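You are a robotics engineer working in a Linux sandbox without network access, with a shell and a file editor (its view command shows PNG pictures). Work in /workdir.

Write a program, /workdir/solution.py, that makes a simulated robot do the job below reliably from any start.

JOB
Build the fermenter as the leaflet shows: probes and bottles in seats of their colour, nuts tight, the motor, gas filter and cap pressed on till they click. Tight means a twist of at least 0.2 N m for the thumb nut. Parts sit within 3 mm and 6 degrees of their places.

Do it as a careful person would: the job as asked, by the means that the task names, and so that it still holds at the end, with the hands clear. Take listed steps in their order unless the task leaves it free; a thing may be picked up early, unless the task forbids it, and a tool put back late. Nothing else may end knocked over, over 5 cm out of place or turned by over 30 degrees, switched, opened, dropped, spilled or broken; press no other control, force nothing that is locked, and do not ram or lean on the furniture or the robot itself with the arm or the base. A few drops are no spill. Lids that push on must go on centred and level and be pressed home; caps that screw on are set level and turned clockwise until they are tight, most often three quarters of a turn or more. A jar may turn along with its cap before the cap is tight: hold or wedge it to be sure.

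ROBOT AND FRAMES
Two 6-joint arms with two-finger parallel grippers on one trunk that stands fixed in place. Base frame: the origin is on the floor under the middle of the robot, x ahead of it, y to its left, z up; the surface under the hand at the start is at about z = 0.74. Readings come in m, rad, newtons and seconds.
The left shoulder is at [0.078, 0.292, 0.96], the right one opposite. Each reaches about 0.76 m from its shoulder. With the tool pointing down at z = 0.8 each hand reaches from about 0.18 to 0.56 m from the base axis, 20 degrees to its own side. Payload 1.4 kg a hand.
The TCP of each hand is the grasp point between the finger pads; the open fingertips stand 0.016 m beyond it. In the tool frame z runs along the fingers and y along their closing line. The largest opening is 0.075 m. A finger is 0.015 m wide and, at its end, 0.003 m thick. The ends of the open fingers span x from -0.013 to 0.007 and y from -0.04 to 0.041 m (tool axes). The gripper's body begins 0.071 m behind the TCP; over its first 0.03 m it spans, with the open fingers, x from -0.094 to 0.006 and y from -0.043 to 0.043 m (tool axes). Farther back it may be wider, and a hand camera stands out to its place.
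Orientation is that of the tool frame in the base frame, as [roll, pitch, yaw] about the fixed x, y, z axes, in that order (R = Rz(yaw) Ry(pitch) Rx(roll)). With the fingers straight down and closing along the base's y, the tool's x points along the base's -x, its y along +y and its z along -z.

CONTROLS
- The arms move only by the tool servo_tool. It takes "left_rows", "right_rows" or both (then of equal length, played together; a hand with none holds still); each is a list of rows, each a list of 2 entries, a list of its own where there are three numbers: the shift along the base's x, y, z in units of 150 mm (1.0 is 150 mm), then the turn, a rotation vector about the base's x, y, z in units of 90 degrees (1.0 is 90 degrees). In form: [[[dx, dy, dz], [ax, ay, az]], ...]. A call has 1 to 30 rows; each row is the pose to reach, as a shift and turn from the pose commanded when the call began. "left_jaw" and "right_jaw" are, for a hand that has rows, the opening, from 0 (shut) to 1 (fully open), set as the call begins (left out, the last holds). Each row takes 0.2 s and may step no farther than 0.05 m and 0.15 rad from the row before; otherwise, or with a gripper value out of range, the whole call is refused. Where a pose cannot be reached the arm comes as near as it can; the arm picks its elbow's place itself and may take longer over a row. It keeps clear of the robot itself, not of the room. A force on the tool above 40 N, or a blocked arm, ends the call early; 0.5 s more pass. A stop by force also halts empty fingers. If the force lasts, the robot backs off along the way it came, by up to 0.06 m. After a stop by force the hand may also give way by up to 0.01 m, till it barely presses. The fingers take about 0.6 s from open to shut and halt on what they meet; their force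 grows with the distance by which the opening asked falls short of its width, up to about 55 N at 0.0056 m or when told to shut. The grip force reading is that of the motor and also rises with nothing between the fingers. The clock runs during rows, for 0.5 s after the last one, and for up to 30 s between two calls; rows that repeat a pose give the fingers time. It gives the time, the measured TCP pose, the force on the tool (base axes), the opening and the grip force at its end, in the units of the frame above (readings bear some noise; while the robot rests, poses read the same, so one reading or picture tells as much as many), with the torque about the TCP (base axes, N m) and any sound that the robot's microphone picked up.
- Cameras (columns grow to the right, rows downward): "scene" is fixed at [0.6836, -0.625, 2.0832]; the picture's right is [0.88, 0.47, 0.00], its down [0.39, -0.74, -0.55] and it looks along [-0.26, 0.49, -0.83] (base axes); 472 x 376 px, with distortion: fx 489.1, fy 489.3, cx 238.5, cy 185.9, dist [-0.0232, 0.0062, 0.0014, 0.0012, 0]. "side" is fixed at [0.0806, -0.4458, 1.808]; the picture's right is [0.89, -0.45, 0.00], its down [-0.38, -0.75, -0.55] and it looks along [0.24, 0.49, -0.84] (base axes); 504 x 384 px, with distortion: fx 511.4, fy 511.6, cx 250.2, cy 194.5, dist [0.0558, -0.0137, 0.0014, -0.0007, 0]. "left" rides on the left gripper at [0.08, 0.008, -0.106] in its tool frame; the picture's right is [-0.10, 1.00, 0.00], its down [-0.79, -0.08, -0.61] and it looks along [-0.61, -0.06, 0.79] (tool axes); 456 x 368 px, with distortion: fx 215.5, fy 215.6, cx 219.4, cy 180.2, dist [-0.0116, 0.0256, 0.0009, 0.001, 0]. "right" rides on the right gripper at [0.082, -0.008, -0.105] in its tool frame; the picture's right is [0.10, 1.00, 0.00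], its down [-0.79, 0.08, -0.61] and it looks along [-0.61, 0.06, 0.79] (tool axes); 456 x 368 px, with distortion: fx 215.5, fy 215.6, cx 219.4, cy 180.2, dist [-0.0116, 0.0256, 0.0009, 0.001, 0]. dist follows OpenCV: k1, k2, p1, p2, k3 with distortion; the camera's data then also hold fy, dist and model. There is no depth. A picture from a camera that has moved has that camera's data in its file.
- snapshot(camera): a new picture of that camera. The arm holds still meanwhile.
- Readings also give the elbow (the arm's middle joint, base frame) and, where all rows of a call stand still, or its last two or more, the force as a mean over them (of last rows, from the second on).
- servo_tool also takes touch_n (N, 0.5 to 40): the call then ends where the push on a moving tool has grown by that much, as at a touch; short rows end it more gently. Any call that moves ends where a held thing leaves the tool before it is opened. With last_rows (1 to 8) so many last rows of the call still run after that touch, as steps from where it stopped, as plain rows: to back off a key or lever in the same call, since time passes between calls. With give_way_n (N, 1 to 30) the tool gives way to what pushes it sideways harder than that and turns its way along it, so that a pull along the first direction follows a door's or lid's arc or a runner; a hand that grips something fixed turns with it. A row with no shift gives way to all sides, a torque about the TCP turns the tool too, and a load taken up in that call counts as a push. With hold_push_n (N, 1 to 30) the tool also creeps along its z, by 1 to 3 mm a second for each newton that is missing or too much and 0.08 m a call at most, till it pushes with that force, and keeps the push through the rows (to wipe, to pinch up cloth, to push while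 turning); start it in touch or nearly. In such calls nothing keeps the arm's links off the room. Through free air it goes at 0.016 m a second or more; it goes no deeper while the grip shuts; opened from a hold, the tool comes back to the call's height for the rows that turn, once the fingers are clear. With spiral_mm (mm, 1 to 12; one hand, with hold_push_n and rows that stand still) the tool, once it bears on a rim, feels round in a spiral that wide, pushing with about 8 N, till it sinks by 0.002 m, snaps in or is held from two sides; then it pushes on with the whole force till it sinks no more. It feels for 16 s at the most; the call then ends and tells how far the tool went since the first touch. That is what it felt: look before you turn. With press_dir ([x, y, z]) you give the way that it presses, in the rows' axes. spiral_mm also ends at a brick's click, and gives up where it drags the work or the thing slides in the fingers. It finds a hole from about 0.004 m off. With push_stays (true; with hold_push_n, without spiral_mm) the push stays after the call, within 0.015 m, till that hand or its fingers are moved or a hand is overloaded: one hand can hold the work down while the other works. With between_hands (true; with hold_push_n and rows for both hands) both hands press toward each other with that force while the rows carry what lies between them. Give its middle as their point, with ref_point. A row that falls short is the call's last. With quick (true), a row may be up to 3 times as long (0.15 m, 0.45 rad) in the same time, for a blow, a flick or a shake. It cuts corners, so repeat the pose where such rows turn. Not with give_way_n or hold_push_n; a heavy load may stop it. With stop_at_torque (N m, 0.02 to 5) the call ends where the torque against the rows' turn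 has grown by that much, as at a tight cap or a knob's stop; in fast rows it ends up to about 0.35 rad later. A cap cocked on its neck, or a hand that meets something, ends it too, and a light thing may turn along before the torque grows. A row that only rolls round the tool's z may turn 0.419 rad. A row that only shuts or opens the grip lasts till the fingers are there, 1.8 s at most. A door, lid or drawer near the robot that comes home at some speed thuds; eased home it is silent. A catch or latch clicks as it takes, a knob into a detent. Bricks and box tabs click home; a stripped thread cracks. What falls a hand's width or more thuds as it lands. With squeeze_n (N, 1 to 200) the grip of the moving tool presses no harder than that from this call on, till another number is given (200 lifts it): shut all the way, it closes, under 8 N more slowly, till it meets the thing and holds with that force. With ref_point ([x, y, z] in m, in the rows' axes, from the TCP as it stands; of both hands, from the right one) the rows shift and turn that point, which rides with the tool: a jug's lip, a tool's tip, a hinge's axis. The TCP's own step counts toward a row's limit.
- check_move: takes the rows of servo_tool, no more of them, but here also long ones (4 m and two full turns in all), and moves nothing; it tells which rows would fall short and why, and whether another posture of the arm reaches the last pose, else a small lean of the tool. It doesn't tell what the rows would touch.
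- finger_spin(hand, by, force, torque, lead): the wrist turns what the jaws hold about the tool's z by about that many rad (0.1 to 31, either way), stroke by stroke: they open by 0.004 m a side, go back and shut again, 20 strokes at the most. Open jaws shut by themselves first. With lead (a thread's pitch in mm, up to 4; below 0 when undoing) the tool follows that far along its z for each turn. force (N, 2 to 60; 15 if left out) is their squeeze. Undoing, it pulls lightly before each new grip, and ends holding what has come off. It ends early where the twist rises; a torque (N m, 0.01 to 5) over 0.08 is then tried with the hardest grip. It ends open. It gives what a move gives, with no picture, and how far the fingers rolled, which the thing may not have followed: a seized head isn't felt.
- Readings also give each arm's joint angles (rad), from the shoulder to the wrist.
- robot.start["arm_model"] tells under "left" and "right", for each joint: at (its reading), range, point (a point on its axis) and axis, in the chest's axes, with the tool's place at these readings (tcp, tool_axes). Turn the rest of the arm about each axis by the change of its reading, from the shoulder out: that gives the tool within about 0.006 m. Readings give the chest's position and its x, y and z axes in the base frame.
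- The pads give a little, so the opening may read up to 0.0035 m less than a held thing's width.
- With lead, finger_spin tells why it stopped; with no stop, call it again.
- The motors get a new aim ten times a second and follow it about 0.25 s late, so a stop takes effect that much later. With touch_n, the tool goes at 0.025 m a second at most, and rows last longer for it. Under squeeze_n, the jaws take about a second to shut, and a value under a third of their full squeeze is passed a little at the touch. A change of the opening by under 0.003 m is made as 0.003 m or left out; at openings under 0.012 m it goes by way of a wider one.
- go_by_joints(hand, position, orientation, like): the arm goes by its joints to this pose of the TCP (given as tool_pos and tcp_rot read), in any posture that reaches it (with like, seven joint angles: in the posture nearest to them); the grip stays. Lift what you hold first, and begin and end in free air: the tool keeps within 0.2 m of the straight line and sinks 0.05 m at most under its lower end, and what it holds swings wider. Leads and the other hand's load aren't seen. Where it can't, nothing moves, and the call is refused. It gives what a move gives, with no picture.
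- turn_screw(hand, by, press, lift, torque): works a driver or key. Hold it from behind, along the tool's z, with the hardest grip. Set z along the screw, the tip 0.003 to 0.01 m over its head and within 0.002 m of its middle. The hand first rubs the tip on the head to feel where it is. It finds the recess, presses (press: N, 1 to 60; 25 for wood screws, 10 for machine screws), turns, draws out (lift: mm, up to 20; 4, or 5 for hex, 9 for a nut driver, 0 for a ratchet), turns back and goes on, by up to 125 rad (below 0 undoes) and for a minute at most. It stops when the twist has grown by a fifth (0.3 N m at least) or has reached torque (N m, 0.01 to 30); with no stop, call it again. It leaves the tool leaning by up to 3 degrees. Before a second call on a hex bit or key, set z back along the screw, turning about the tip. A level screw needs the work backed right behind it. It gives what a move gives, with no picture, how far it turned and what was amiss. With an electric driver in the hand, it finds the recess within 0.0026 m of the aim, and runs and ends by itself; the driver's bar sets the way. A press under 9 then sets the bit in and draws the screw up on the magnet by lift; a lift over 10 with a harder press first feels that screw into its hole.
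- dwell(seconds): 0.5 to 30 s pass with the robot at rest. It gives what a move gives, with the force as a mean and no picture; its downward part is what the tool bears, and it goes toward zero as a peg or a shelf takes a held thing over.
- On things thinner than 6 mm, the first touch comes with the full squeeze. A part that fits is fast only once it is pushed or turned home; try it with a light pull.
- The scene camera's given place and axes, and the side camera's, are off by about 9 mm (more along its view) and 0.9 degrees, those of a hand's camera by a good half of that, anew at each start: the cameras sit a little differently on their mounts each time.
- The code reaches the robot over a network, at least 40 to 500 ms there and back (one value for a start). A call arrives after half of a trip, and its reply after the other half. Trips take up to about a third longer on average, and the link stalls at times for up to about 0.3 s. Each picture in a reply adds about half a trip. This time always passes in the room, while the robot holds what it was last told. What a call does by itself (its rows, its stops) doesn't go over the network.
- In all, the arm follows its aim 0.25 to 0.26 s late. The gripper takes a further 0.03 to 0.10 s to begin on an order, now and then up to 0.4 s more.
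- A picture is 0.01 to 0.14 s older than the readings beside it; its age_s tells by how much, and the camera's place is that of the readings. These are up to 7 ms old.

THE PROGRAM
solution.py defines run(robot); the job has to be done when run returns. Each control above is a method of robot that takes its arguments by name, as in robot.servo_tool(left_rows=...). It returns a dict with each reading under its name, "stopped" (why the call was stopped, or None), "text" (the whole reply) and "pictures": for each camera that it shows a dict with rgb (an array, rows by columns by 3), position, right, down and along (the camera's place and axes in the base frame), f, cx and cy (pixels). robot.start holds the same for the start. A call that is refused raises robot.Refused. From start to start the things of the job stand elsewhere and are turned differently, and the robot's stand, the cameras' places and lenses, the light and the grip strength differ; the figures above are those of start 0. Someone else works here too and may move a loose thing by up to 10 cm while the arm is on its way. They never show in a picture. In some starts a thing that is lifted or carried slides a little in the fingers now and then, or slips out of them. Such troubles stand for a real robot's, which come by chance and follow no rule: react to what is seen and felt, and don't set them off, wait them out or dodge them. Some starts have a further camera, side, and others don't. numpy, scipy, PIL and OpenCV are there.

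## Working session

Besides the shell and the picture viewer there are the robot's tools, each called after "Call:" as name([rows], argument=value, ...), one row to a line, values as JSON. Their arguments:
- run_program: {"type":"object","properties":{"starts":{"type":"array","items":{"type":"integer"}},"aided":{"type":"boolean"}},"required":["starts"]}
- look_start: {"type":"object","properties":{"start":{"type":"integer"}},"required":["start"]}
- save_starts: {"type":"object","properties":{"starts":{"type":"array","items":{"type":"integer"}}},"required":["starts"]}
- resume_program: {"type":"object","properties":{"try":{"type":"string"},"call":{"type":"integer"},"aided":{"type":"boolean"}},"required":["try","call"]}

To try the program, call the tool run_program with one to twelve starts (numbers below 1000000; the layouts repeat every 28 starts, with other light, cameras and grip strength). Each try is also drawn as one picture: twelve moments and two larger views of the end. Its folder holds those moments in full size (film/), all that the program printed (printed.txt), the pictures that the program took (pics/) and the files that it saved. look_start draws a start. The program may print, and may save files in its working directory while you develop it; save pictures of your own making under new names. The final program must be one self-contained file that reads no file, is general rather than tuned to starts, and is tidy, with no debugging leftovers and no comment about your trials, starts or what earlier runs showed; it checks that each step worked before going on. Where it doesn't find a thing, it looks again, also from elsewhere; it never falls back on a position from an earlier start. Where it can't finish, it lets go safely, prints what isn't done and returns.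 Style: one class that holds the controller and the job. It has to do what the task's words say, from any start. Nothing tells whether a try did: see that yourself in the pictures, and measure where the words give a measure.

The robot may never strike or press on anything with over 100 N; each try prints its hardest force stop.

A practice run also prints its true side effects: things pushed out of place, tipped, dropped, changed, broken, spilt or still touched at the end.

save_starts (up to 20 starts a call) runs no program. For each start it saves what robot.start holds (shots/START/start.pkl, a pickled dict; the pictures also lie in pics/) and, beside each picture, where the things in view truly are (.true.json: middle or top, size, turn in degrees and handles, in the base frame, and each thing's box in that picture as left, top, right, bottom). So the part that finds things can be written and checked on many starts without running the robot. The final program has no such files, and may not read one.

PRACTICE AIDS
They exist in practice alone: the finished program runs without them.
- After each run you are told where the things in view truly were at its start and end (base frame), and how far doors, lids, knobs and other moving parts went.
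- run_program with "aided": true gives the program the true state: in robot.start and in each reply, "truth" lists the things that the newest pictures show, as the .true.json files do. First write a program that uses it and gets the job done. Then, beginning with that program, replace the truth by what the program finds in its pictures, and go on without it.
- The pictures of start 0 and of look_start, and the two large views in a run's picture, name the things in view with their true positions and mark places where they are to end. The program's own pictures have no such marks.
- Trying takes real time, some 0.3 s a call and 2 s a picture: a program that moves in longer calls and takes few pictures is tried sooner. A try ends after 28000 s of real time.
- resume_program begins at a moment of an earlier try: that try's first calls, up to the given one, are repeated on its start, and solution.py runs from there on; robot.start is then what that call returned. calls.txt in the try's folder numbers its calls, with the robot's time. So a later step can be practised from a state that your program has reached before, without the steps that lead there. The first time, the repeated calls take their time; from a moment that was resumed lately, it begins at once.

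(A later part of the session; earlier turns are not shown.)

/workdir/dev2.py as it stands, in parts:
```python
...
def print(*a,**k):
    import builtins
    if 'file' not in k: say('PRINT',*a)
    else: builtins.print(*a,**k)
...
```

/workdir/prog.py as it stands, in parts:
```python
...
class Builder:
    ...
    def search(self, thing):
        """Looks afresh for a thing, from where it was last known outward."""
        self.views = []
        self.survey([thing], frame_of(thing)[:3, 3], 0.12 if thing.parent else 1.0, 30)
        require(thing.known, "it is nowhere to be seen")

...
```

Call:
run_program(starts=[0,1,3,4,6,8,9,11,12,13,15,16], aided=true)

```text
start 0: the program ran to its end; ended at 1719 s after 827 calls; force stops 0; side effects: ferm alkali is still touched; picture: runs/019_start0/film.png
truly, at the start (base frame, m): culture vessel middle [0.447, 0.425, 0.792], turned -85.0 degrees; baffle cage middle [0.528, 0.635, 0.784], turned 178.0 degrees; sealing ring middle [0.282, 0.447, 0.748], turned -102.0 degrees; fermenter head middle [0.351, 0.723, 0.755], turned 177.0 degrees; stirrer middle [0.256, -0.122, 0.812], turned 76.0 degrees; blue acidity probe middle [0.481, -0.138, 0.83], turned -90.0 degrees; yellow temperature probe middle [0.481, -0.048, 0.83], turned -90.0 degrees; black sampling tube middle [0.481, -0.228, 0.823], turned -90.0 degrees; green gas tube middle [0.481, -0.093, 0.827], turned -90.0 degrees; red condenser middle [0.481, -0.183, 0.886], turned -90.0 degrees; acid bottle middle [0.394, -0.255, 0.778], turned -55.0 degrees; alkali bottle middle [0.347, -0.189, 0.778], turned -173.0 degrees; inoculum vial middle [0.3, -0.053, 0.772], turned -94.0 degrees; thumb nut middle [0.389, -0.009, 0.749], turned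 -164.0 degrees; thumb nut middle [0.273, -0.011, 0.749], turned 180.0 degrees; thumb nut middle [0.219, -0.237, 0.749], turned -95.0 degrees
truly, at the end (base frame, m): culture vessel middle [0.382, 0.2, 0.807], turned -131.0 degrees; baffle cage middle [0.382, 0.2, 0.804], turned 117.0 degrees; sealing ring middle [0.383, 0.199, 0.856], turned -132.0 degrees; fermenter head middle [0.394, 0.2, 0.879], turned -90.0 degrees; stirrer middle [0.38, 0.2, 0.854], turned 121.0 degrees; blue acidity probe middle [0.352, 0.221, 0.856], turned -61.0 degrees; yellow temperature probe middle [0.351, 0.179, 0.856], turned -58.0 degrees; black sampling tube middle [0.392, 0.167, 0.849], turned -31.0 degrees; green gas tube middle [0.392, 0.234, 0.853], turned -105.0 degrees; red condenser middle [0.416, 0.2, 0.912], turned -23.0 degrees; acid bottle middle [0.435, 0.31, 0.793], turned -25.0 degrees; alkali bottle middle [0.366, -0.179, 0.778], turned -178.0 degrees; inoculum vial middle [0.3, -0.053, 0.772], turned -94.0 degrees; thumb nut middle [0.354, 0.273, 0.883], turned -44.0 degrees; thumb nut middle [0.459, 0.2, 0.883], turned -180.0 degrees; thumb nut middle [0.354, 0.127, 0.883], turned -147.0 degrees

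start 1: the program ran to its end; ended at 1604 s after 941 calls; force stops 0; side effects: ferm motor is still touched; picture: runs/019_start1/film.png
truly, at the start (base frame, m): culture vessel middle [0.499, 0.446, 0.792], turned -151.0 degrees; baffle cage middle [0.497, 0.604, 0.784], turned -101.0 degrees; sealing ring middle [0.249, 0.385, 0.748], turned -91.0 degrees; fermenter head middle [0.281, 0.553, 0.755], turned -176.0 degrees; stirrer middle [0.343, -0.023, 0.812], turned -168.0 degrees; blue acidity probe middle [0.481, -0.188, 0.83], turned -90.0 degrees; yellow temperature probe middle [0.481, -0.098, 0.83], turned -90.0 degrees; black sampling tube middle [0.481, -0.278, 0.823], turned -90.0 degrees; green gas tube middle [0.481, -0.143, 0.827], turned -90.0 degrees; red condenser middle [0.481, -0.233, 0.886], turned -90.0 degrees; acid bottle middle [0.389, -0.128, 0.778], turned 41.0 degrees; alkali bottle middle [0.618, -0.233, 0.778], turned 96.0 degrees; inoculum vial middle [0.271, -0.216, 0.772], turned 88.0 degrees; thumb nut middle [0.289, -0.168, 0.749], turned -127.0 degrees; thumb nut middle [0.223, -0.004, 0.749], turned 132.0 degrees; thumb nut middle [0.588, -0.3, 0.749], turned -123.0 degrees
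truly, at the end (base frame, m): culture vessel middle [0.382, 0.149, 0.808], turned 178.0 degrees; baffle cage middle [0.381, 0.151, 0.804], turned 137.0 degrees; sealing ring middle [0.381, 0.15, 0.856], turned 178.0 degrees; fermenter head middle [0.394, 0.15, 0.879], turned -90.0 degrees; stirrer middle [0.381, 0.15, 0.854], turned -154.0 degrees; blue acidity probe middle [0.352, 0.172, 0.856], turned -62.0 degrees; yellow temperature probe middle [0.351, 0.128, 0.856], turned -54.0 degrees; black sampling tube middle [0.392, 0.116, 0.849], turned -45.0 degrees; green gas tube middle [0.392, 0.185, 0.853], turned -136.0 degrees; red condenser middle [0.481, -0.233, 0.886], turned -90.0 degrees; acid bottle middle [0.389, -0.128, 0.778], turned 41.0 degrees; alkali bottle middle [0.618, -0.233, 0.778], turned 96.0 degrees; inoculum vial middle [0.271, -0.216, 0.772], turned 88.0 degrees; thumb nut middle [0.354, 0.223, 0.884], turned -18.0 degrees; thumb nut middle [0.459, 0.15, 0.883], turned 143.0 degrees; thumb nut middle [0.354, 0.077, 0.884], turned -44.0 degrees

start 3: the program ran to its end; ended at 1404 s after 788 calls; force stops 0; side effects: none; picture: runs/019_start3/film.png
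truly, at the start (base frame, m): culture vessel middle [0.451, 0.312, 0.792], turned -94.0 degrees; baffle cage middle [0.654, 0.393, 0.784], turned 46.0 degrees; sealing ring middle [0.251, 0.277, 0.748], turned -91.0 degrees; fermenter head middle [0.342, 0.495, 0.755], turned -155.0 degrees; stirrer middle [0.531, -0.095, 0.812], turned -7.0 degrees; blue acidity probe middle [0.481, -0.288, 0.83], turned -90.0 degrees; yellow temperature probe middle [0.481, -0.198, 0.83], turned -90.0 degrees; black sampling tube middle [0.481, -0.378, 0.823], turned -90.0 degrees; green gas tube middle [0.481, -0.243, 0.827], turned -90.0 degrees; red condenser middle [0.481, -0.333, 0.886], turned -90.0 degrees; acid bottle middle [0.345, -0.217, 0.778], turned -15.0 degrees; alkali bottle middle [0.588, -0.374, 0.778], turned 67.0 degrees; inoculum vial middle [0.528, -0.011, 0.772], turned -175.0 degrees; thumb nut middle [0.311, -0.375, 0.749], turned 180.0 degrees; thumb nut middle [0.214, 0.047, 0.749], turned -164.0 degrees; thumb nut middle [0.237, -0.067, 0.749], turned 0.0 degrees
truly, at the end (base frame, m): culture vessel middle [0.381, 0.049, 0.808], turned -134.0 degrees; baffle cage middle [0.381, 0.05, 0.804], turned -17.0 degrees; sealing ring middle [0.38, 0.05, 0.856], turned 178.0 degrees; fermenter head middle [0.394, 0.05, 0.879], turned -90.0 degrees; stirrer middle [0.38, 0.05, 0.854], turned 25.0 degrees; blue acidity probe middle [0.352, 0.072, 0.856], turned -30.0 degrees; yellow temperature probe middle [0.351, 0.03, 0.856], turned -59.0 degrees; black sampling tube middle [0.392, 0.017, 0.849], turned -45.0 degrees; green gas tube middle [0.392, 0.085, 0.853], turned -46.0 degrees; red condenser middle [0.416, 0.05, 0.912], turned 0.0 degrees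; acid bottle middle [0.519, 0.099, 0.758], turned 96.0 degrees; alkali bottle middle [0.588, -0.374, 0.778], turned 67.0 degrees; inoculum vial middle [0.528, -0.011, 0.772], turned -175.0 degrees; thumb nut middle [0.354, 0.123, 0.884], turned -16.0 degrees; thumb nut middle [0.354, -0.023, 0.884], turned -80.0 degrees; thumb nut middle [0.459, 0.05, 0.883], turned -36.0 degrees

start 4: the program ran to its end; ended at 1587 s after 789 calls; force stops 0; side effects: ferm acid is still touched; picture: runs/019_start4/film.png
truly, at the start (base frame, m): culture vessel middle [0.489, 0.331, 0.792], turned -120.0 degrees; baffle cage middle [0.493, 0.497, 0.784], turned 39.0 degrees; sealing ring middle [0.296, 0.349, 0.748], turned -86.0 degrees; fermenter head middle [0.301, 0.543, 0.755], turned 71.0 degrees; stirrer middle [0.529, -0.026, 0.812], turned -62.0 degrees; blue acidity probe middle [0.481, -0.238, 0.83], turned -90.0 degrees; yellow temperature probe middle [0.481, -0.148, 0.83], turned -90.0 degrees; black sampling tube middle [0.481, -0.328, 0.823], turned -90.0 degrees; green gas tube middle [0.481, -0.193, 0.827], turned -90.0 degrees; red condenser middle [0.481, -0.283, 0.886], turned -90.0 degrees; acid bottle middle [0.378, -0.365, 0.778], turned -60.0 degrees; alkali bottle middle [0.57, -0.167, 0.778], turned 56.0 degrees; inoculum vial middle [0.227, -0.32, 0.772], turned -15.0 degrees; thumb nut middle [0.361, -0.168, 0.749], turned -84.0 degrees; thumb nut middle [0.314, -0.308, 0.749], turned 108.0 degrees; thumb nut middle [0.207, 0.039, 0.749], turned 129.0 degrees
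truly, at the end (base frame, m): culture vessel middle [0.381, 0.099, 0.808], turned -166.0 degrees; baffle cage middle [0.381, 0.101, 0.804], turned -53.0 degrees; sealing ring middle [0.38, 0.1, 0.856], turned -101.0 degrees; fermenter head middle [0.395, 0.1, 0.879], turned -90.0 degrees; stirrer middle [0.38, 0.101, 0.854], turned -47.0 degrees; blue acidity probe middle [0.352, 0.122, 0.856], turned 14.0 degrees; yellow temperature probe middle [0.351, 0.08, 0.856], turned -90.0 degrees; black sampling tube middle [0.393, 0.066, 0.849], turned -59.0 degrees; green gas tube middle [0.392, 0.134, 0.853], turned -45.0 degrees; red condenser middle [0.417, 0.1, 0.912], turned -66.0 degrees; acid bottle middle [0.379, -0.365, 0.778], turned -58.0 degrees; alkali bottle middle [0.57, -0.167, 0.778], turned 56.0 degrees; inoculum vial middle [0.227, -0.32, 0.772], turned -15.0 degrees; thumb nut middle [0.459, 0.1, 0.883], turned -121.0 degrees; thumb nut middle [0.354, 0.173, 0.884], turned 158.0 degrees; thumb nut middle [0.354, 0.027, 0.883], turned 56.0 degrees

start 6: the program ran to its end; ended at 1416 s after 771 calls; force stops 0; side effects: ferm acid is still touched; picture: runs/019_start6/film.png
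truly, at the start (base frame, m): culture vessel middle [0.438, 0.307, 0.792], turned -75.0 degrees; baffle cage middle [0.439, 0.462, 0.784], turned -88.0 degrees; sealing ring middle [0.22, 0.291, 0.748], turned -100.0 degrees; fermenter head middle [0.236, 0.481, 0.755], turned 170.0 degrees; stirrer middle [0.266, -0.501, 0.812], turned 166.0 degrees; blue acidity probe middle [0.431, -0.288, 0.83], turned -90.0 degrees; yellow temperature probe middle [0.431, -0.198, 0.83], turned -90.0 degrees; black sampling tube middle [0.431, -0.378, 0.823], turned -90.0 degrees; green gas tube middle [0.431, -0.243, 0.827], turned -90.0 degrees; red condenser middle [0.431, -0.333, 0.886], turned -90.0 degrees; acid bottle middle [0.276, -0.406, 0.778], turned 20.0 degrees; alkali bottle middle [0.33, -0.517, 0.778], turned 161.0 degrees; inoculum vial middle [0.342, -0.238, 0.772], turned -171.0 degrees; thumb nut middle [0.217, -0.259, 0.749], turned 15.0 degrees; thumb nut middle [0.266, -0.14, 0.749], turned 58.0 degrees; thumb nut middle [0.34, -0.189, 0.749], turned 178.0 degrees
truly, at the end (base frame, m): culture vessel middle [0.33, 0.05, 0.808], turned -120.0 degrees; baffle cage middle [0.331, 0.048, 0.804], turned -150.0 degrees; sealing ring middle [0.33, 0.05, 0.856], turned 155.0 degrees; fermenter head middle [0.345, 0.05, 0.879], turned -90.0 degrees; stirrer middle [0.331, 0.05, 0.854], turned -89.0 degrees; blue acidity probe middle [0.303, 0.072, 0.856], turned 0.0 degrees; yellow temperature probe middle [0.302, 0.029, 0.856], turned -105.0 degrees; black sampling tube middle [0.343, 0.016, 0.849], turned -45.0 degrees; green gas tube middle [0.343, 0.085, 0.853], turned -106.0 degrees; red condenser middle [0.367, 0.05, 0.912], turned 16.0 degrees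; acid bottle middle [0.276, -0.406, 0.778], turned 20.0 degrees; alkali bottle middle [0.33, -0.517, 0.778], turned 161.0 degrees; inoculum vial middle [0.342, -0.238, 0.772], turned -171.0 degrees; thumb nut middle [0.304, 0.123, 0.884], turned 25.0 degrees; thumb nut middle [0.409, 0.05, 0.883], turned 29.0 degrees; thumb nut middle [0.304, -0.023, 0.883], turned 147.0 degrees

start 8: the program ran to its end; ended at 733 s after 339 calls; force stops 0; side effects: none; picture: runs/019_start8/film.png
truly, at the start (base frame, m): culture vessel middle [0.43, 0.337, 0.792], turned -66.0 degrees; baffle cage middle [0.467, 0.523, 0.784], turned 173.0 degrees; sealing ring middle [0.217, 0.345, 0.748], turned -95.0 degrees; fermenter head middle [0.261, 0.605, 0.755], turned -66.0 degrees; stirrer middle [0.273, -0.127, 0.812], turned 148.0 degrees; blue acidity probe middle [0.431, -0.238, 0.83], turned -90.0 degrees; yellow temperature probe middle [0.431, -0.148, 0.83], turned -90.0 degrees; black sampling tube middle [0.431, -0.328, 0.823], turned -90.0 degrees; green gas tube middle [0.431, -0.193, 0.827], turned -90.0 degrees; red condenser middle [0.431, -0.283, 0.886], turned -90.0 degrees; acid bottle middle [0.261, -0.298, 0.758], turned 109.0 degrees; alkali bottle middle [0.213, -0.384, 0.778], turned 62.0 degrees; inoculum vial middle [0.314, -0.197, 0.772], turned 27.0 degrees; thumb nut middle [0.186, 0.128, 0.749], turned -25.0 degrees; thumb nut middle [0.347, -0.13, 0.749], turned 47.0 degrees; thumb nut middle [0.336, -0.254, 0.749], turned -156.0 degrees
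truly, at the end (base frame, m): culture vessel middle [0.331, 0.099, 0.807], turned -94.0 degrees; baffle cage middle [0.331, 0.097, 0.804], turned 146.0 degrees; sealing ring middle [0.331, 0.099, 0.856], turned -79.0 degrees; fermenter head middle [0.344, 0.1, 0.879], turned -90.0 degrees; stirrer middle [0.273, -0.127, 0.812], turned 148.0 degrees; blue acidity probe middle [0.431, -0.238, 0.83], turned -90.0 degrees; yellow temperature probe middle [0.431, -0.148, 0.83], turned -90.0 degrees; black sampling tube middle [0.431, -0.328, 0.823], turned -90.0 degrees; green gas tube middle [0.431, -0.193, 0.827], turned -90.0 degrees; red condenser middle [0.431, -0.283, 0.886], turned -90.0 degrees; acid bottle middle [0.261, -0.298, 0.758], turned 109.0 degrees; alkali bottle middle [0.213, -0.384, 0.778], turned 62.0 degrees; inoculum vial middle [0.314, -0.197, 0.772], turned 27.0 degrees; thumb nut middle [0.186, 0.128, 0.749], turned -25.0 degrees; thumb nut middle [0.409, 0.1, 0.884], turned -101.0 degrees; thumb nut middle [0.304, 0.173, 0.884], turned 82.0 degrees

start 9: the program ran to its end; ended at 582 s after 258 calls; force stops 0; side effects: none; picture: runs/019_start9/film.png
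truly, at the start (base frame, m): culture vessel middle [0.496, 0.329, 0.792], turned 16.0 degrees; baffle cage middle [0.555, 0.518, 0.784], turned -86.0 degrees; sealing ring middle [0.276, 0.329, 0.748], turned -90.0 degrees; fermenter head middle [0.313, 0.489, 0.755], turned 178.0 degrees; stirrer middle [0.57, 0.019, 0.812], turned 46.0 degrees; blue acidity probe middle [0.481, -0.238, 0.83], turned -90.0 degrees; yellow temperature probe middle [0.481, -0.148, 0.83], turned -90.0 degrees; black sampling tube middle [0.481, -0.328, 0.823], turned -90.0 degrees; green gas tube middle [0.481, -0.193, 0.827], turned -90.0 degrees; red condenser middle [0.481, -0.283, 0.886], turned -90.0 degrees; acid bottle middle [0.332, -0.292, 0.778], turned 76.0 degrees; alkali bottle middle [0.398, -0.322, 0.778], turned 12.0 degrees; inoculum vial middle [0.512, -0.024, 0.772], turned -57.0 degrees; thumb nut middle [0.231, -0.288, 0.749], turned -115.0 degrees; thumb nut middle [0.372, -0.173, 0.749], turned -63.0 degrees; thumb nut middle [0.258, -0.154, 0.749], turned -72.0 degrees
truly, at the end (base frame, m):

start 11: the program ran to its end; ended at 1768 s after 955 calls; force stops 0; side effects: none; picture: runs/019_start11/film.png
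truly, at the start (base frame, m): culture vessel middle [0.564, 0.255, 0.792], turned -80.0 degrees; baffle cage middle [0.524, 0.439, 0.784], turned -18.0 degrees; sealing ring middle [0.372, 0.231, 0.748], turned -97.0 degrees; fermenter head middle [0.337, 0.396, 0.755], turned 178.0 degrees; stirrer middle [0.423, -0.38, 0.812], turned -147.0 degrees; blue acidity probe middle [0.531, -0.338, 0.83], turned -90.0 degrees; yellow temperature probe middle [0.531, -0.248, 0.83], turned -90.0 degrees; black sampling tube middle [0.531, -0.428, 0.823], turned -90.0 degrees; green gas tube middle [0.531, -0.293, 0.827], turned -90.0 degrees; red condenser middle [0.531, -0.383, 0.886], turned -90.0 degrees; acid bottle middle [0.431, -0.221, 0.778], turned 44.0 degrees; alkali bottle middle [0.66, -0.442, 0.778], turned -74.0 degrees; inoculum vial middle [0.253, -0.437, 0.772], turned -147.0 degrees; thumb nut middle [0.577, 0.084, 0.749], turned -150.0 degrees; thumb nut middle [0.285, -0.369, 0.749], turned -129.0 degrees; thumb nut middle [0.284, 0.051, 0.749], turned 116.0 degrees
truly, at the end (base frame, m): culture vessel middle [0.431, -0.001, 0.807], turned -111.0 degrees; baffle cage middle [0.429, 0.0, 0.804], turned -99.0 degrees; sealing ring middle [0.43, -0.002, 0.856], turned -129.0 degrees; fermenter head middle [0.444, 0.0, 0.879], turned -90.0 degrees; stirrer middle [0.43, -0.001, 0.854], turned -100.0 degrees; blue acidity probe middle [0.402, 0.02, 0.856], turned -47.0 degrees; yellow temperature probe middle [0.401, -0.021, 0.856], turned -60.0 degrees; black sampling tube middle [0.442, -0.035, 0.849], turned -46.0 degrees; green gas tube middle [0.441, 0.033, 0.853], turned -15.0 degrees; red condenser middle [0.466, 0.0, 0.912], turned 1.0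 degrees; acid bottle middle [0.486, 0.11, 0.793], turned 45.0 degrees; alkali bottle middle [0.491, -0.063, 0.775], turned -55.0 degrees; inoculum vial middle [0.253, -0.437, 0.772], turned -147.0 degrees; thumb nut middle [0.509, 0.0, 0.883], turned 138.0 degrees; thumb nut middle [0.404, 0.073, 0.884], turned 44.0 degrees; thumb nut middle [0.404, -0.073, 0.883], turned 86.0 degrees

start 12: the program ran to its end; ended at 1614 s after 952 calls; force stops 0; side effects: ferm motor is still touched; picture: runs/019_start12/film.png
truly, at the start (base frame, m): culture vessel middle [0.486, 0.484, 0.792], turned -109.0 degrees; baffle cage middle [0.472, 0.672, 0.784], turned 97.0 degrees; sealing ring middle [0.291, 0.439, 0.748], turned -96.0 degrees; fermenter head middle [0.292, 0.608, 0.755], turned 176.0 degrees; stirrer middle [0.541, 0.245, 0.812], turned 30.0 degrees; blue acidity probe middle [0.481, -0.138, 0.83], turned -90.0 degrees; yellow temperature probe middle [0.481, -0.048, 0.83], turned -90.0 degrees; black sampling tube middle [0.481, -0.228, 0.823], turned -90.0 degrees; green gas tube middle [0.481, -0.093, 0.827], turned -90.0 degrees; red condenser middle [0.481, -0.183, 0.886], turned -90.0 degrees; acid bottle middle [0.229, -0.159, 0.778], turned -5.0 degrees; alkali bottle middle [0.246, 0.057, 0.778], turned 1.0 degrees; inoculum vial middle [0.46, -0.302, 0.772], turned -96.0 degrees; thumb nut middle [0.313, 0.019, 0.749], turned -28.0 degrees; thumb nut middle [0.286, -0.133, 0.749], turned -77.0 degrees; thumb nut middle [0.294, -0.258, 0.749], turned -12.0 degrees
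truly, at the end (base frame, m): culture vessel middle [0.382, 0.2, 0.807], turned -171.0 degrees; baffle cage middle [0.381, 0.2, 0.804], turned 90.0 degrees; sealing ring middle [0.382, 0.199, 0.856], turned -126.0 degrees; fermenter head middle [0.394, 0.201, 0.879], turned -90.0 degrees; stirrer middle [0.381, 0.201, 0.854], turned 14.0 degrees; blue acidity probe middle [0.352, 0.221, 0.856], turned -75.0 degrees; yellow temperature probe middle [0.352, 0.179, 0.856], turned -11.0 degrees; black sampling tube middle [0.392, 0.167, 0.849], turned -31.0 degrees; green gas tube middle [0.392, 0.234, 0.853], turned 15.0 degrees; red condenser middle [0.481, -0.183, 0.886], turned -90.0 degrees; acid bottle middle [0.229, -0.159, 0.778], turned -5.0 degrees; alkali bottle middle [0.246, 0.057, 0.778], turned 1.0 degrees; inoculum vial middle [0.46, -0.302, 0.772], turned -96.0 degrees; thumb nut middle [0.459, 0.2, 0.883], turned -61.0 degrees; thumb nut middle [0.354, 0.127, 0.883], turned 126.0 degrees; thumb nut middle [0.354, 0.273, 0.883], turned 84.0 degrees

start 13: the program ran to its end; ended at 1549 s after 841 calls; force stops 0; side effects: ferm acid is still touched; picture: runs/019_start13/film.png
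truly, at the start (base frame, m): culture vessel middle [0.448, 0.367, 0.792], turned -174.0 degrees; baffle cage middle [0.624, 0.523, 0.784], turned -142.0 degrees; sealing ring middle [0.274, 0.34, 0.748], turned -107.0 degrees; fermenter head middle [0.308, 0.604, 0.755], turned 2.0 degrees; stirrer middle [0.642, -0.273, 0.812], turned -129.0 degrees; blue acidity probe middle [0.481, -0.238, 0.83], turned -90.0 degrees; yellow temperature probe middle [0.481, -0.148, 0.83], turned -90.0 degrees; black sampling tube middle [0.481, -0.328, 0.823], turned -90.0 degrees; green gas tube middle [0.481, -0.193, 0.827], turned -90.0 degrees; red condenser middle [0.481, -0.283, 0.886], turned -90.0 degrees; acid bottle middle [0.33, -0.352, 0.778], turned 10.0 degrees; alkali bottle middle [0.219, 0.002, 0.778], turned 69.0 degrees; inoculum vial middle [0.622, -0.191, 0.772], turned -132.0 degrees; thumb nut middle [0.26, -0.186, 0.749], turned 120.0 degrees; thumb nut middle [0.338, -0.225, 0.749], turned -43.0 degrees; thumb nut middle [0.398, -0.233, 0.749], turned -14.0 degrees
truly, at the end (base frame, m): culture vessel middle [0.382, 0.1, 0.808], turned 140.0 degrees; baffle cage middle [0.382, 0.099, 0.804], turned 173.0 degrees; sealing ring middle [0.382, 0.1, 0.856], turned -92.0 degrees; fermenter head middle [0.394, 0.1, 0.879], turned -90.0 degrees; stirrer middle [0.38, 0.1, 0.854], turned -69.0 degrees; blue acidity probe middle [0.352, 0.121, 0.856], turned -121.0 degrees; yellow temperature probe middle [0.352, 0.079, 0.856], turned -61.0 degrees; black sampling tube middle [0.392, 0.066, 0.849], turned -61.0 degrees; green gas tube middle [0.393, 0.134, 0.853], turned -60.0 degrees; red condenser middle [0.417, 0.1, 0.912], turned -60.0 degrees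; acid bottle middle [0.331, -0.353, 0.778], turned 10.0 degrees; alkali bottle middle [0.219, 0.002, 0.778], turned 69.0 degrees; inoculum vial middle [0.622, -0.191, 0.772], turned -132.0 degrees; thumb nut middle [0.354, 0.027, 0.883], turned 90.0 degrees; thumb nut middle [0.354, 0.173, 0.884], turned 54.0 degrees; thumb nut middle [0.459, 0.1, 0.883], turned -42.0 degrees

start 15: the program ran to its end; ended at 609 s after 294 calls; force stops 0; side effects: none; picture: runs/019_start15/film.png
truly, at the start (base frame, m): culture vessel middle [0.415, 0.245, 0.792], turned 18.0 degrees; baffle cage middle [0.497, 0.409, 0.784], turned -170.0 degrees; sealing ring middle [0.223, 0.227, 0.748], turned -92.0 degrees; fermenter head middle [0.248, 0.479, 0.755], turned 81.0 degrees; stirrer middle [0.212, -0.188, 0.756], turned 53.0 degrees; blue acidity probe middle [0.431, -0.338, 0.83], turned -90.0 degrees; yellow temperature probe middle [0.431, -0.248, 0.83], turned -90.0 degrees; black sampling tube middle [0.431, -0.428, 0.823], turned -90.0 degrees; green gas tube middle [0.431, -0.293, 0.827], turned -90.0 degrees; red condenser middle [0.431, -0.383, 0.886], turned -90.0 degrees; acid bottle middle [0.349, -0.214, 0.778], turned -85.0 degrees; alkali bottle middle [0.481, -0.509, 0.778], turned -91.0 degrees; inoculum vial middle [0.512, -0.032, 0.772], turned 146.0 degrees; thumb nut middle [0.321, -0.353, 0.749], turned -128.0 degrees; thumb nut middle [0.174, -0.275, 0.749], turned -42.0 degrees; thumb nut middle [0.282, -0.238, 0.749], turned 18.0 degrees
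truly, at the end (base frame, m): culture vessel middle [0.331, -0.001, 0.807], turned -33.0 degrees; baffle cage middle [0.332, 0.001, 0.804], turned -140.0 degrees; sealing ring middle [0.331, -0.002, 0.856], turned -77.0 degrees; fermenter head middle [0.344, 0.0, 0.879], turned -90.0 degrees; stirrer middle [0.21, -0.192, 0.756], turned 56.0 degrees; blue acidity probe middle [0.431, -0.338, 0.83], turned -90.0 degrees; yellow temperature probe middle [0.431, -0.248, 0.83], turned -90.0 degrees; black sampling tube middle [0.431, -0.428, 0.823], turned -90.0 degrees; green gas tube middle [0.431, -0.293, 0.827], turned -90.0 degrees; red condenser middle [0.431, -0.383, 0.886], turned -90.0 degrees; acid bottle middle [0.349, -0.214, 0.778], turned -85.0 degrees; alkali bottle middle [0.481, -0.509, 0.778], turned -91.0 degrees; inoculum vial middle [0.512, -0.032, 0.772], turned 146.0 degrees; thumb nut middle [0.409, 0.0, 0.885], turned 9.0 degrees; thumb nut middle [0.174, -0.275, 0.749], turned -42.0 degrees; thumb nut middle [0.304, 0.073, 0.886], turned 94.0 degrees

start 16: the program ran to its end; ended at 709 s after 350 calls; force stops 0; side effects: ferm nut2 is still touched; picture: runs/019_start16/film.png
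truly, at the start (base frame, m): culture vessel middle [0.523, 0.4, 0.792], turned 6.0 degrees; baffle cage middle [0.538, 0.59, 0.784], turned 121.0 degrees; sealing ring middle [0.336, 0.369, 0.748], turned -86.0 degrees; fermenter head middle [0.327, 0.538, 0.755], turned 177.0 degrees; stirrer middle [0.578, 0.09, 0.812], turned 120.0 degrees; blue acidity probe middle [0.531, -0.188, 0.83], turned -90.0 degrees; yellow temperature probe middle [0.531, -0.098, 0.83], turned -90.0 degrees; black sampling tube middle [0.531, -0.278, 0.823], turned -90.0 degrees; green gas tube middle [0.531, -0.143, 0.827], turned -90.0 degrees; red condenser middle [0.531, -0.233, 0.886], turned -90.0 degrees; acid bottle middle [0.579, -0.373, 0.778], turned -110.0 degrees; alkali bottle middle [0.277, -0.143, 0.778], turned 73.0 degrees; inoculum vial middle [0.371, -0.201, 0.772], turned -70.0 degrees; thumb nut middle [0.643, -0.089, 0.749], turned 14.0 degrees; thumb nut middle [0.287, 0.046, 0.749], turned 74.0 degrees; thumb nut middle [0.419, -0.344, 0.749], turned 127.0 degrees
truly, at the end (base frame, m): culture vessel middle [0.432, 0.15, 0.807], turned -67.0 degrees; baffle cage middle [0.433, 0.148, 0.804], turned 76.0 degrees; sealing ring middle [0.432, 0.15, 0.856], turned -101.0 degrees; fermenter head middle [0.444, 0.15, 0.879], turned -90.0 degrees; stirrer middle [0.578, 0.09, 0.812], turned 120.0 degrees; blue acidity probe middle [0.531, -0.188, 0.83], turned -90.0 degrees; yellow temperature probe middle [0.531, -0.098, 0.83], turned -90.0 degrees; black sampling tube middle [0.531, -0.278, 0.823], turned -90.0 degrees; green gas tube middle [0.531, -0.143, 0.827], turned -90.0 degrees; red condenser middle [0.531, -0.233, 0.886], turned -90.0 degrees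; acid bottle middle [0.579, -0.373, 0.778], turned -110.0 degrees; alkali bottle middle [0.277, -0.143, 0.778], turned 73.0 degrees; inoculum vial middle [0.371, -0.201, 0.772], turned -70.0 degrees; thumb nut middle [0.643, -0.089, 0.749], turned 14.0 degrees; thumb nut middle [0.287, 0.046, 0.749], turned 74.0 degrees; thumb nut middle [0.29, -0.011, 0.751], turned -173.0 degrees
```

```bash
cd /workdir && cat > sm.py <<'E'
import sys,glob,re,itertools
for d in sorted(glob.glob(f'/workdir/runs/{sys.argv[1]}_start*'),key=lambda d:int(d.split('start')[-1])):
    out=[]; last=''
    for l in open(d+'/log.txt'):
        m=re.match(r'\[(\d+) p\d+ (\d+)s c(\d+)\] +(.*)',l)
        if not m:
            if re.match(r'\w*(Error|Exception)',l): out.append(('EXC '+l.strip()[:70],''))
            continue
        c,t,cpu,x=m.groups()
        if x.startswith('==== '): last=x[5:]
        if x.startswith('PRINT'): out.append((x[6:].replace('the ','')[:60],c))
        if x.startswith(('REFUSED','TIME OUT')): out.append((x[:90],c))
        if x.startswith('REPLY') and 'snap' not in x and 'left the tool' not in x: out.append((x[6:70],c))
    print(d.split('start')[-1],f'[{last} {t}s cpu{cpu}]','; '.join(f'{g[0][1]}:{k}'+(f' x{len(g)}' if len(g)>1 else '') for k,g in ((k,list(g)) for k,g in itertools.groupby(out,lambda o:o[0])))[:int(sys.argv[2]) if len(sys.argv)>2 else 600])
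E
python sm.py 019
```

```text
0 [STEP 17 alkali bottle 1718s cpu84] 252:[('right hand out of reach, approached as far as the arm can', "; 252:nut: right arm was stopped: out of reach; 773:alkali bottle: fingers missed it x8; :EXC RuntimeError: gave up on the alkali bottle
1 [STEP 12 motor 1604s cpu87] 176:[('left hand out of reach, approached as far as the arm can', "r; 176:nut: left arm was stopped: out of reach; 669:motor: right arm was stopped: stopped in row 4 (right hand):; 671:[('stops so far', 1)] x24; 697:[('stopped', 'stopped in row 4 (right hand): the arm was blocked; 697:motor: right arm was stopped: stopped in row 4 (right hand):; 699:[('stops so far', 2)] x21; 722:[('stopped', 'stopped in row 4 (right hand): the arm was blocked; 722:motor: right arm was stopped: stopped in row 4 (right hand):; 724:[('stops so far', 3)] x23; 749:[('stopped', 'stopped in row 4 (right hand): the a
3 [STEP 16 acid bottle 1404s cpu81] 725:acid bottle: fingers missed it x6; 780:acid bottle: left arm was stopped: stopped in row 17 (left h; 788:acid bottle: no hand can get at it; :EXC RuntimeError: gave up on the acid bottle
4 [STEP 16 acid bottle 1587s cpu76] 91:ring: left arm was stopped: stopped in row 6 (left hand): he; 733:acid bottle: fingers missed it x8; :EXC RuntimeError: gave up on the acid bottle
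6 [STEP 16 acid bottle 1416s cpu83] 210:[('right hand out of reach, approached as far as the arm can', "; 210:nut: right arm was stopped: out of reach; 506:green tube: it can't be put there as it is held; 714:acid bottle: fingers missed it x8; :EXC RuntimeError: gave up on the acid bottle
8 [STEP 6 nut 733s cpu86] 45:nut: it is not where it was x5; 293:nut: no hand can get at it x7; :EXC RuntimeError: gave up on the nut
9 [STEP 5 nut 581s cpu56] 204:nut: right arm was stopped: stopped in row 5 (right hand): h; 213:[('right hand out of reach, approached as far as the arm can', "; 213:nut: right arm was stopped: out of reach; 219:nut: it is not where it was x5; 258:nut: no hand can get at it; :EXC RuntimeError: gave up on the nut
11 [STEP 17 alkali bottle 1768s cpu116] 74:cage: it can't be put there as it is held; 776:acid bottle: fingers missed it x2; 820:alkali bottle: fingers met something; 829:alkali bottle: fingers missed it x5; 879:alkali bottle: right arm was stopped: stopped in row 24 (rig; 955:alkali bottle: it is nowhere to be seen; :EXC RuntimeError: gave up on the alkali bottle
12 [STEP 12 motor 1614s cpu83] 54:vessel: left arm was stopped: stopped in row 6 (left hand): ; 709:motor: right arm was stopped: stopped in row 4 (right hand):; 711:[('stops so far', 1)] x23; 736:[('stopped', 'stopped in row 4 (right hand): the arm was blocked; 736:motor: right arm was stopped: stopped in row 4 (right hand):; 738:[('stops so far', 2)] x23; 763:[('stopped', 'stopped in row 4 (right hand): the arm was blocked; 763:motor: right arm was stopped: stopped in row 4 (right hand):; 765:[('stops so far', 3)] x40; 808:[('stopped', 'stopped in row 4 (right hand): the arm was blocked; 808:motor: right arm was stopped: 
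13 [STEP 16 acid bottle 1549s cpu82] 81:cage: it can't be put there as it is held; 466:stirrer: it is not where it was x2; 542:green tube: it can't be put there as it is held; 788:acid bottle: fingers missed it x8; :EXC RuntimeError: gave up on the acid bottle
15 [STEP 6 nut 609s cpu59] 44:vessel: it is not where it was; 254:nut: it is not where it was x8; :EXC RuntimeError: gave up on the nut
16 [STEP 4 nut 709s cpu55] 45:vessel: it is not where it was; 86:cage: left arm was stopped: stopped in row 4 (left hand): he; 305:nut: it can't be put there as it is held; 312:nut: something is in way x7; :EXC RuntimeError: gave up on the nut
```

```bash
cd /workdir && sed -i "s/and 'left the tool' not in x/and 'left the tool' not in x and 'stops so' not in x and 'blocked' not in x and 'out of reach' not in x/" sm.py && awk '/screw . \(3,/{p=1} p{print} /STEP 7/{exit}' runs/019_start4/log.txt | grep "screw\|turned\|SCREWED" | cut -c1-175 | awk '/screw 5/{n++} n<1 || /SCREWED|screw/'; for s in 0 1 3 6 11 12 13; do echo "== $s"; awk '/screw . \(3,/{p=1} p{print} /STEP 7/{exit}' runs/019_start$s/log.txt | grep "screw\|turned" | python -c "
import sys,re
o=''
for l in sys.stdin:
    if 'screw' in l: o+='\n'
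    else: o+=('|' if 'turned 0' in l else '')+'%d '%round(100*float(re.search(r'M \[.*, (.*)\]',l).group(1)))
print(o.strip())"; done
```

```text
[319 p61 743s c47] screw 4 (3, 0.15, 30)
[325 p62 762s c47]  turned 0 [-0.3  0.4  2. ] q6 0.983 [ -3.8 -19.1   6.  -12.7 -10.4  -3.5] op 26.6 F [ 3.7 -2.7  1. ] M [0.11, 0.16, 0.04] 31.3
[326 p62 763s c47]  turned None [-0.3  0.4  2. ] q6 0.836 [ -3.5 -20.8   9.3 -16.8 -13.8 -11.9] op 26.6 F [ 4.2 -1.9  0.8] M [0.12, 0.14, 0.06] 31.2
[327 p62 765s c47]  turned None [-0.4  0.4  2. ] q6 0.685 [ -2.9 -21.3  10.5 -18.1 -12.5 -11.3] op 26.6 F [ 3.2 -2.5  1.6] M [0.15, 0.16, 0.05] 31.0
[328 p62 766s c47]  turned None [-0.3  0.3  2. ] q6 0.543 [ -4.7 -20.7   9.3 -17.1 -18.4 -17.5] op 26.6 F [ 3.  -0.9  2.1] M [-0.17, -0.11, 0.04] 31.1
[329 p62 768s c47]  turned None [-0.2  0.4  2.1] q6 0.388 [ -3.2 -20.2   8.7 -15.6 -13.7 -10.4] op 26.6 F [ 3.  -2.9  1.4] M [-0.06, 0.01, 0.06] 31.1
[330 p62 769s c47]  turned None [-0.1 -0.   2. ] q6 0.248 [ -3.9 -22.6  12.6 -18.3 -15.1 -15.4] op 26.6 F [ 2.5 -2.2  0.2] M [-0.13, -0.07, 0.11] 31.0
[331 p62 771s c47]  turned None [0.  0.1 2. ] q6 0.105 [ -4.2 -23.9  14.8 -20.3 -17.2 -16.9] op 26.6 F [ 3.9 -0.9  0.9] M [-0.03, 0.12, 0.08] 31.5
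[332 p62 773s c47]  turned None [-0.1  0.1  1.8] q6 -0.043 [ -3.5 -13.5  13.8 -19.5 -14.1 -12.7] op 26.6 F [1.6 0.2 3.3] M [0.01, 0.03, 0.05] 31.2
[333 p62 774s c48]  turned None [ 0.2 -0.2  1.7] q6 -0.186 [ -4.1  19.7 -14.8   9.  -15.8 -14.7] op 26.6 F [-3.5  1.  -0.2] M [-0.02, 0.0, 0.05] 30.9
[334 p62 776s c48]  turned None [ 0.3 -0.3  1.8] q6 -0.331 [ -4.4  16.2  -8.2   4.3 -16.1 -15.1] op 26.6 F [-3.4  1.9 -0.3] M [0.01, 0.07, 0.04] 31.1
[335 p62 777s c48]  turned None [ 0.7 -0.2  1.8] q6 -0.478 [ -2.5  23.5 -21.6  19.5 -12.5 -15. ] op 26.6 F [-4.1  1.5 -1.5] M [0.01, 0.04, 0.04] 30.8
[336 p62 779s c48]  turned None [ 0.8 -0.2  1.7] q6 -0.629 [ -4.2  14.2  -5.    3.4 -16.8 -13.2] op 26.6 F [-3.   1.2 -1.2] M [0.01, 0.08, 0.07] 31.1
[337 p62 780s c48]  turned None [ 0.7 -0.4  1.8] q6 -0.775 [ -3.   24.8 -23.4  22.4 -13.3 -18. ] op 26.6 F [-3.7  1.8  0.2] M [-0.03, 0.16, 0.08] 30.5
[338 p62 782s c48]  turned None [ 0.5 -0.3  1.7] q6 -0.928 [ -3.6  19.4 -13.8  12.6 -14.4 -17.6] op 26.6 F [-3.2  1.7  0.1] M [0.02, 0.12, 0.06] 30.9
[339 p62 784s c48]  turned None [ 0.5 -0.3  1.7] q6 -1.083 [ -4.3  17.6 -10.1   9.7 -16.  -17.5] op 26.6 F [-4.1  1.1 -0.4] M [0.05, 0.12, 0.03] 30.1
[340 p62 785s c48]  turned None [ 0.5 -0.1  1.8] q6 -1.241 [ -2.8  17.5  -9.4   9.1 -12.6 -16.5] op 26.6 F [-3.6  0.7  1. ] M [0.05, 0.08, 0.08] 29.9
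[342 p62 790s c48]  turned 0 [1.3 0.7 0.8] q6 0.997 [  1.7 -26.   12.5 -14.6 -13.5 -17.2] op 27.0 F [ 3.2 -0.8 -0.2] M [-0.16, -0.13, 0.06] 31.8
[343 p62 792s c48]  turned None [1.6 0.8 0.7] q6 0.845 [ -0.9 -28.3  16.5 -17.2 -16.7 -20.7] op 27.0 F [ 2.3 -2.1  0.3] M [-0.11, -0.14, 0.05] 31.3
[344 p62 794s c48]  turned None [1.7 0.6 0.8] q6 0.690 [ -1.8 -28.3  16.4 -16.  -17.3 -16.1] op 27.0 F [ 3.8 -1.9  0.3] M [-0.12, -0.13, 0.08] 31.3
[345 p62 795s c48]  turned None [1.7 0.4 0.7] q6 0.540 [ -1.8 -26.2  12.4 -11.  -16.6 -15.1] op 27.0 F [ 3.2 -1.1  1. ] M [-0.08, 0.0, 0.11] 31.1
[346 p62 797s c48]  turned None [2.1 0.1 0.7] q6 0.392 [ -1.1 -30.5  19.8 -16.5 -13.7 -14. ] op 27.0 F [ 3.  -0.8  0.7] M [-0.09, 0.01, 0.11] 31.1
[347 p62 798s c48]  turned None [ 2.1 -0.1  0.7] q6 0.248 [ -2.2 -28.2  15.6 -11.9 -16.2 -16.1] op 27.0 F [ 3.9 -0.6  0.3] M [-0.06, -0.05, 0.12] 31.0
[348 p62 800s c48]  turned None [ 2.  -0.3  0.7] q6 0.108 [ -2.2 -27.2  14.   -9.9 -15.6 -20.1] op 27.0 F [ 2.8 -1.  -0.5] M [-0.03, -0.08, 0.09] 31.2
[349 p62 801s c48]  turned None [ 1.9 -0.7  0.6] q6 -0.033 [ -3.  -17.5  14.5  -9.9 -16.5 -23.3] op 27.0 F [ 2.9 -1.6  0.9] M [-0.07, 0.05, 0.13] 31.5
[350 p62 803s c48]  turned None [ 2.  -1.1  0.4] q6 -0.176 [ -2.7  14.8 -12.8  17.  -14.5 -25.5] op 27.0 F [-3.5  0.3 -0.1] M [0.0, -0.02, 0.18] 31.2
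[351 p62 805s c48]  turned None [ 1.8 -1.6  0.4] q6 -0.307 [ -3.8  17.  -16.9  23.6 -17.  -39.9] op 27.0 F [-2.4  1.5  0.7] M [-0.06, 0.0, 0.32] 31.5
[352 p62 806s c48]  turned None [ 1.9 -1.9  0.5] q6 -0.450 [ -5.3  14.8 -12.7  21.7 -20.  -43.2] op 27.0 F [-3.5  0.3 -1.1] M [0.0, -0.05, 0.34] 31.9
[353 p62 808s c48]  turned None [ 2.5 -3.5  0.6] q6 -0.608 [ -4.9  16.2 -15.4  29.6  -9.  -34.2] op 27.0 F [-3.4  1.   0.1] M [-0.04, 0.06, 0.21] 31.2
[354 p62 809s c48]  turned None [ 1.4 -2.3  0.6] q6 -0.755 [ -5.2  21.1 -22.7  31.2 -13.5 -37.6] op 26.3 F [-3.7  0.1  0.1] M [0.04, 0.0, 0.32] 28.7
[355 p62 811s c48]  turned None [ 1.1 -2.1  0.6] q6 -0.893 [ -4.9  18.3 -17.2  27.  -14.5 -52.9] op 26.3 F [-4.3 -0.2  0.2] M [0.02, -0.2, 0.45] 28.5
[358 p63 815s c48] SCREWED True [-0.1  0.1 -7.4] TRUE [ 78.3  -0.3 143. ] z [134. 153.] tilt 0 yaw -122.0 est [ 77.8   0.2 143.5] | head TRUE [ 14.3  -0.3 139. ] z [123. 155.]
[358 p63 815s c48] screw 5 (3, 0.15, 30)
[384 p65 860s c49] SCREWED True [ 0.   0.1 -7. ] TRUE [-26.7  72.6 144. ] z [134. 153.] tilt 0 yaw 158.0 est [-26.7  73.4 143.9] | head TRUE [ 14.3   0.7 139. ] z [124. 155.] 
[384 p65 860s c49] screw 6 (3, 0.15, 30)
[443 p67 963s c51] SCREWED True [ 0.1 -0.1 -7.4] TRUE [-26.7 -73.3 143. ] z [134. 153.] tilt 0 yaw 56.0 est [-26.6 -73.3 143.4] | head TRUE [ 14.3  -0.3 139. ] z [124. 154.] t
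== 0
|3 3 6 9 2 4 9 6 5 4 6 7 7 6 5 9 7 3 6 3 10 |8 1 5 8 5 5 8 1 4 6 6 7 4 8 6 6 5 4 7 3 6 |4 5 9 6 5 10 3 8 6 9 6 4 8 14 10 12 17 23 34 44 
|3 1 5 8 7 5 6 7 11 9 10 11 10 10 11 9 11 16 19 16 21 |25 25 29 34 38 36 32 21 5 35 46 
|7 7 6 6 7 5 6 6 3 13 8 14 15 17 22 20 25 22 30 32 36 |21 11 29 49
== 1
|6 5 5 3 6 9 6 6 9 4 7 7 4 4 8 8 5 6 4 7 3 |5 9 5 8 8 6 7 5 6 9 10 6 4 5 5 3 4 5 4 3 3 |6 8 8 7 6 8 7 9 9 5 5 9 9 10 10 15 12 20 32 35 44 
|5 5 6 7 9 4 9 6 7 8 8 9 7 7 7 10 14 11 16 14 17 |16 22 12 20 21 23 29 27 28 32 34 36 42 39 49 
|6 8 2 4 3 6 8 5 10 6 8 6 6 12 13 15 18 14 21 25 24 |23 33 39 44
== 3
|7 10 8 6 7 6 5 6 3 8 5 6 6 8 2 11 |6 9 4 5 6 5 2 6 8 5 6 4 4 6 6 4 |8 10 5 4 6 3 6 5 9 6 10 9 10 11 10 15 |19 29 39 38 30 15 38 39 24 10 46 
|5 9 9 6 7 4 10 6 7 11 10 11 11 14 15 15 17 18 22 24 25 |28 29 29 37 40 46 
|8 6 3 4 5 7 8 4 9 12 10 13 13 17 20 21 26 26 24 12 26 |26 34 38 36 43
== 6
|5 6 8 4 5 7 6 6 1 7 7 5 6 5 4 7 4 4 10 7 4 |7 9 6 13 17 21 31 46 
|8 11 12 11 13 16 10 18 20 17 23 21 23 27 29 34 32 35 33 22 24 |43 
|4 6 8 3 6 4 5 7 6 4 9 4 3 9 7 7 5 4 2 4 7 |6 2 5 5 3 7 9 1 6 8 8 7 9 17 15 21 15 22 25 22 36 |33 37 37 33 23 27 38 43
== 11
|8 1 8 6 11 11 5 7 7 10 8 9 |10 9 5 5 7 4 5 7 7 4 6 7 |11 7 6 8 6 8 7 6 6 6 6 5 |4 7 4 8 7 10 14 10 11 9 16 21 |28 38 41 27 20 36 41 32 19 32 44 
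|5 12 11 12 13 17 14 14 18 20 23 30 29 34 27 20 20 36 41 46 
|9 5 6 5 7 8 8 13 11 16 21 17 21 24 27 29 30 29 27 25 10 |27 32 41 30 19 28 38 26 10 43
== 12
|4 5 4 6 7 3 7 2 5 5 5 6 5 6 7 1 2 3 7 8 4 |5 4 5 5 3 6 5 7 6 4 4 3 4 6 8 4 7 6 6 7 5 |8 5 3 5 6 5 4 5 6 2 7 3 5 6 7 4 8 8 8 5 10 |9 9 17 26 33 47 
|9 10 9 14 12 11 12 11 13 16 20 19 24 26 32 31 33 38 40 40 24 |18 33 43 
|4 6 3 6 5 2 7 2 8 6 5 7 3 6 3 4 5 3 3 6 7 |6 5 6 4 4 2 7 14 16 14 16 16 19 19 26 29 26 17 30 40 45
== 13
|3 7 7 7 7 5 5 3 6 5 7 5 5 3 7 8 4 6 7 7 4 |4 7 5 8 4 6 6 5 4 10 7 6 7 8 9 15 5 10 19 22 34 |30 17 33 47 
|7 7 3 6 8 6 7 10 8 7 6 6 9 4 7 4 9 9 8 13 12 |10 10 13 12 15 15 19 18 20 27 30 31 31 31 37 41 43 
|5 3 8 3 5 6 7 5 5 10 6 8 7 3 11 15 15 18 18 26 23 |24 33 29 30 38 47
```

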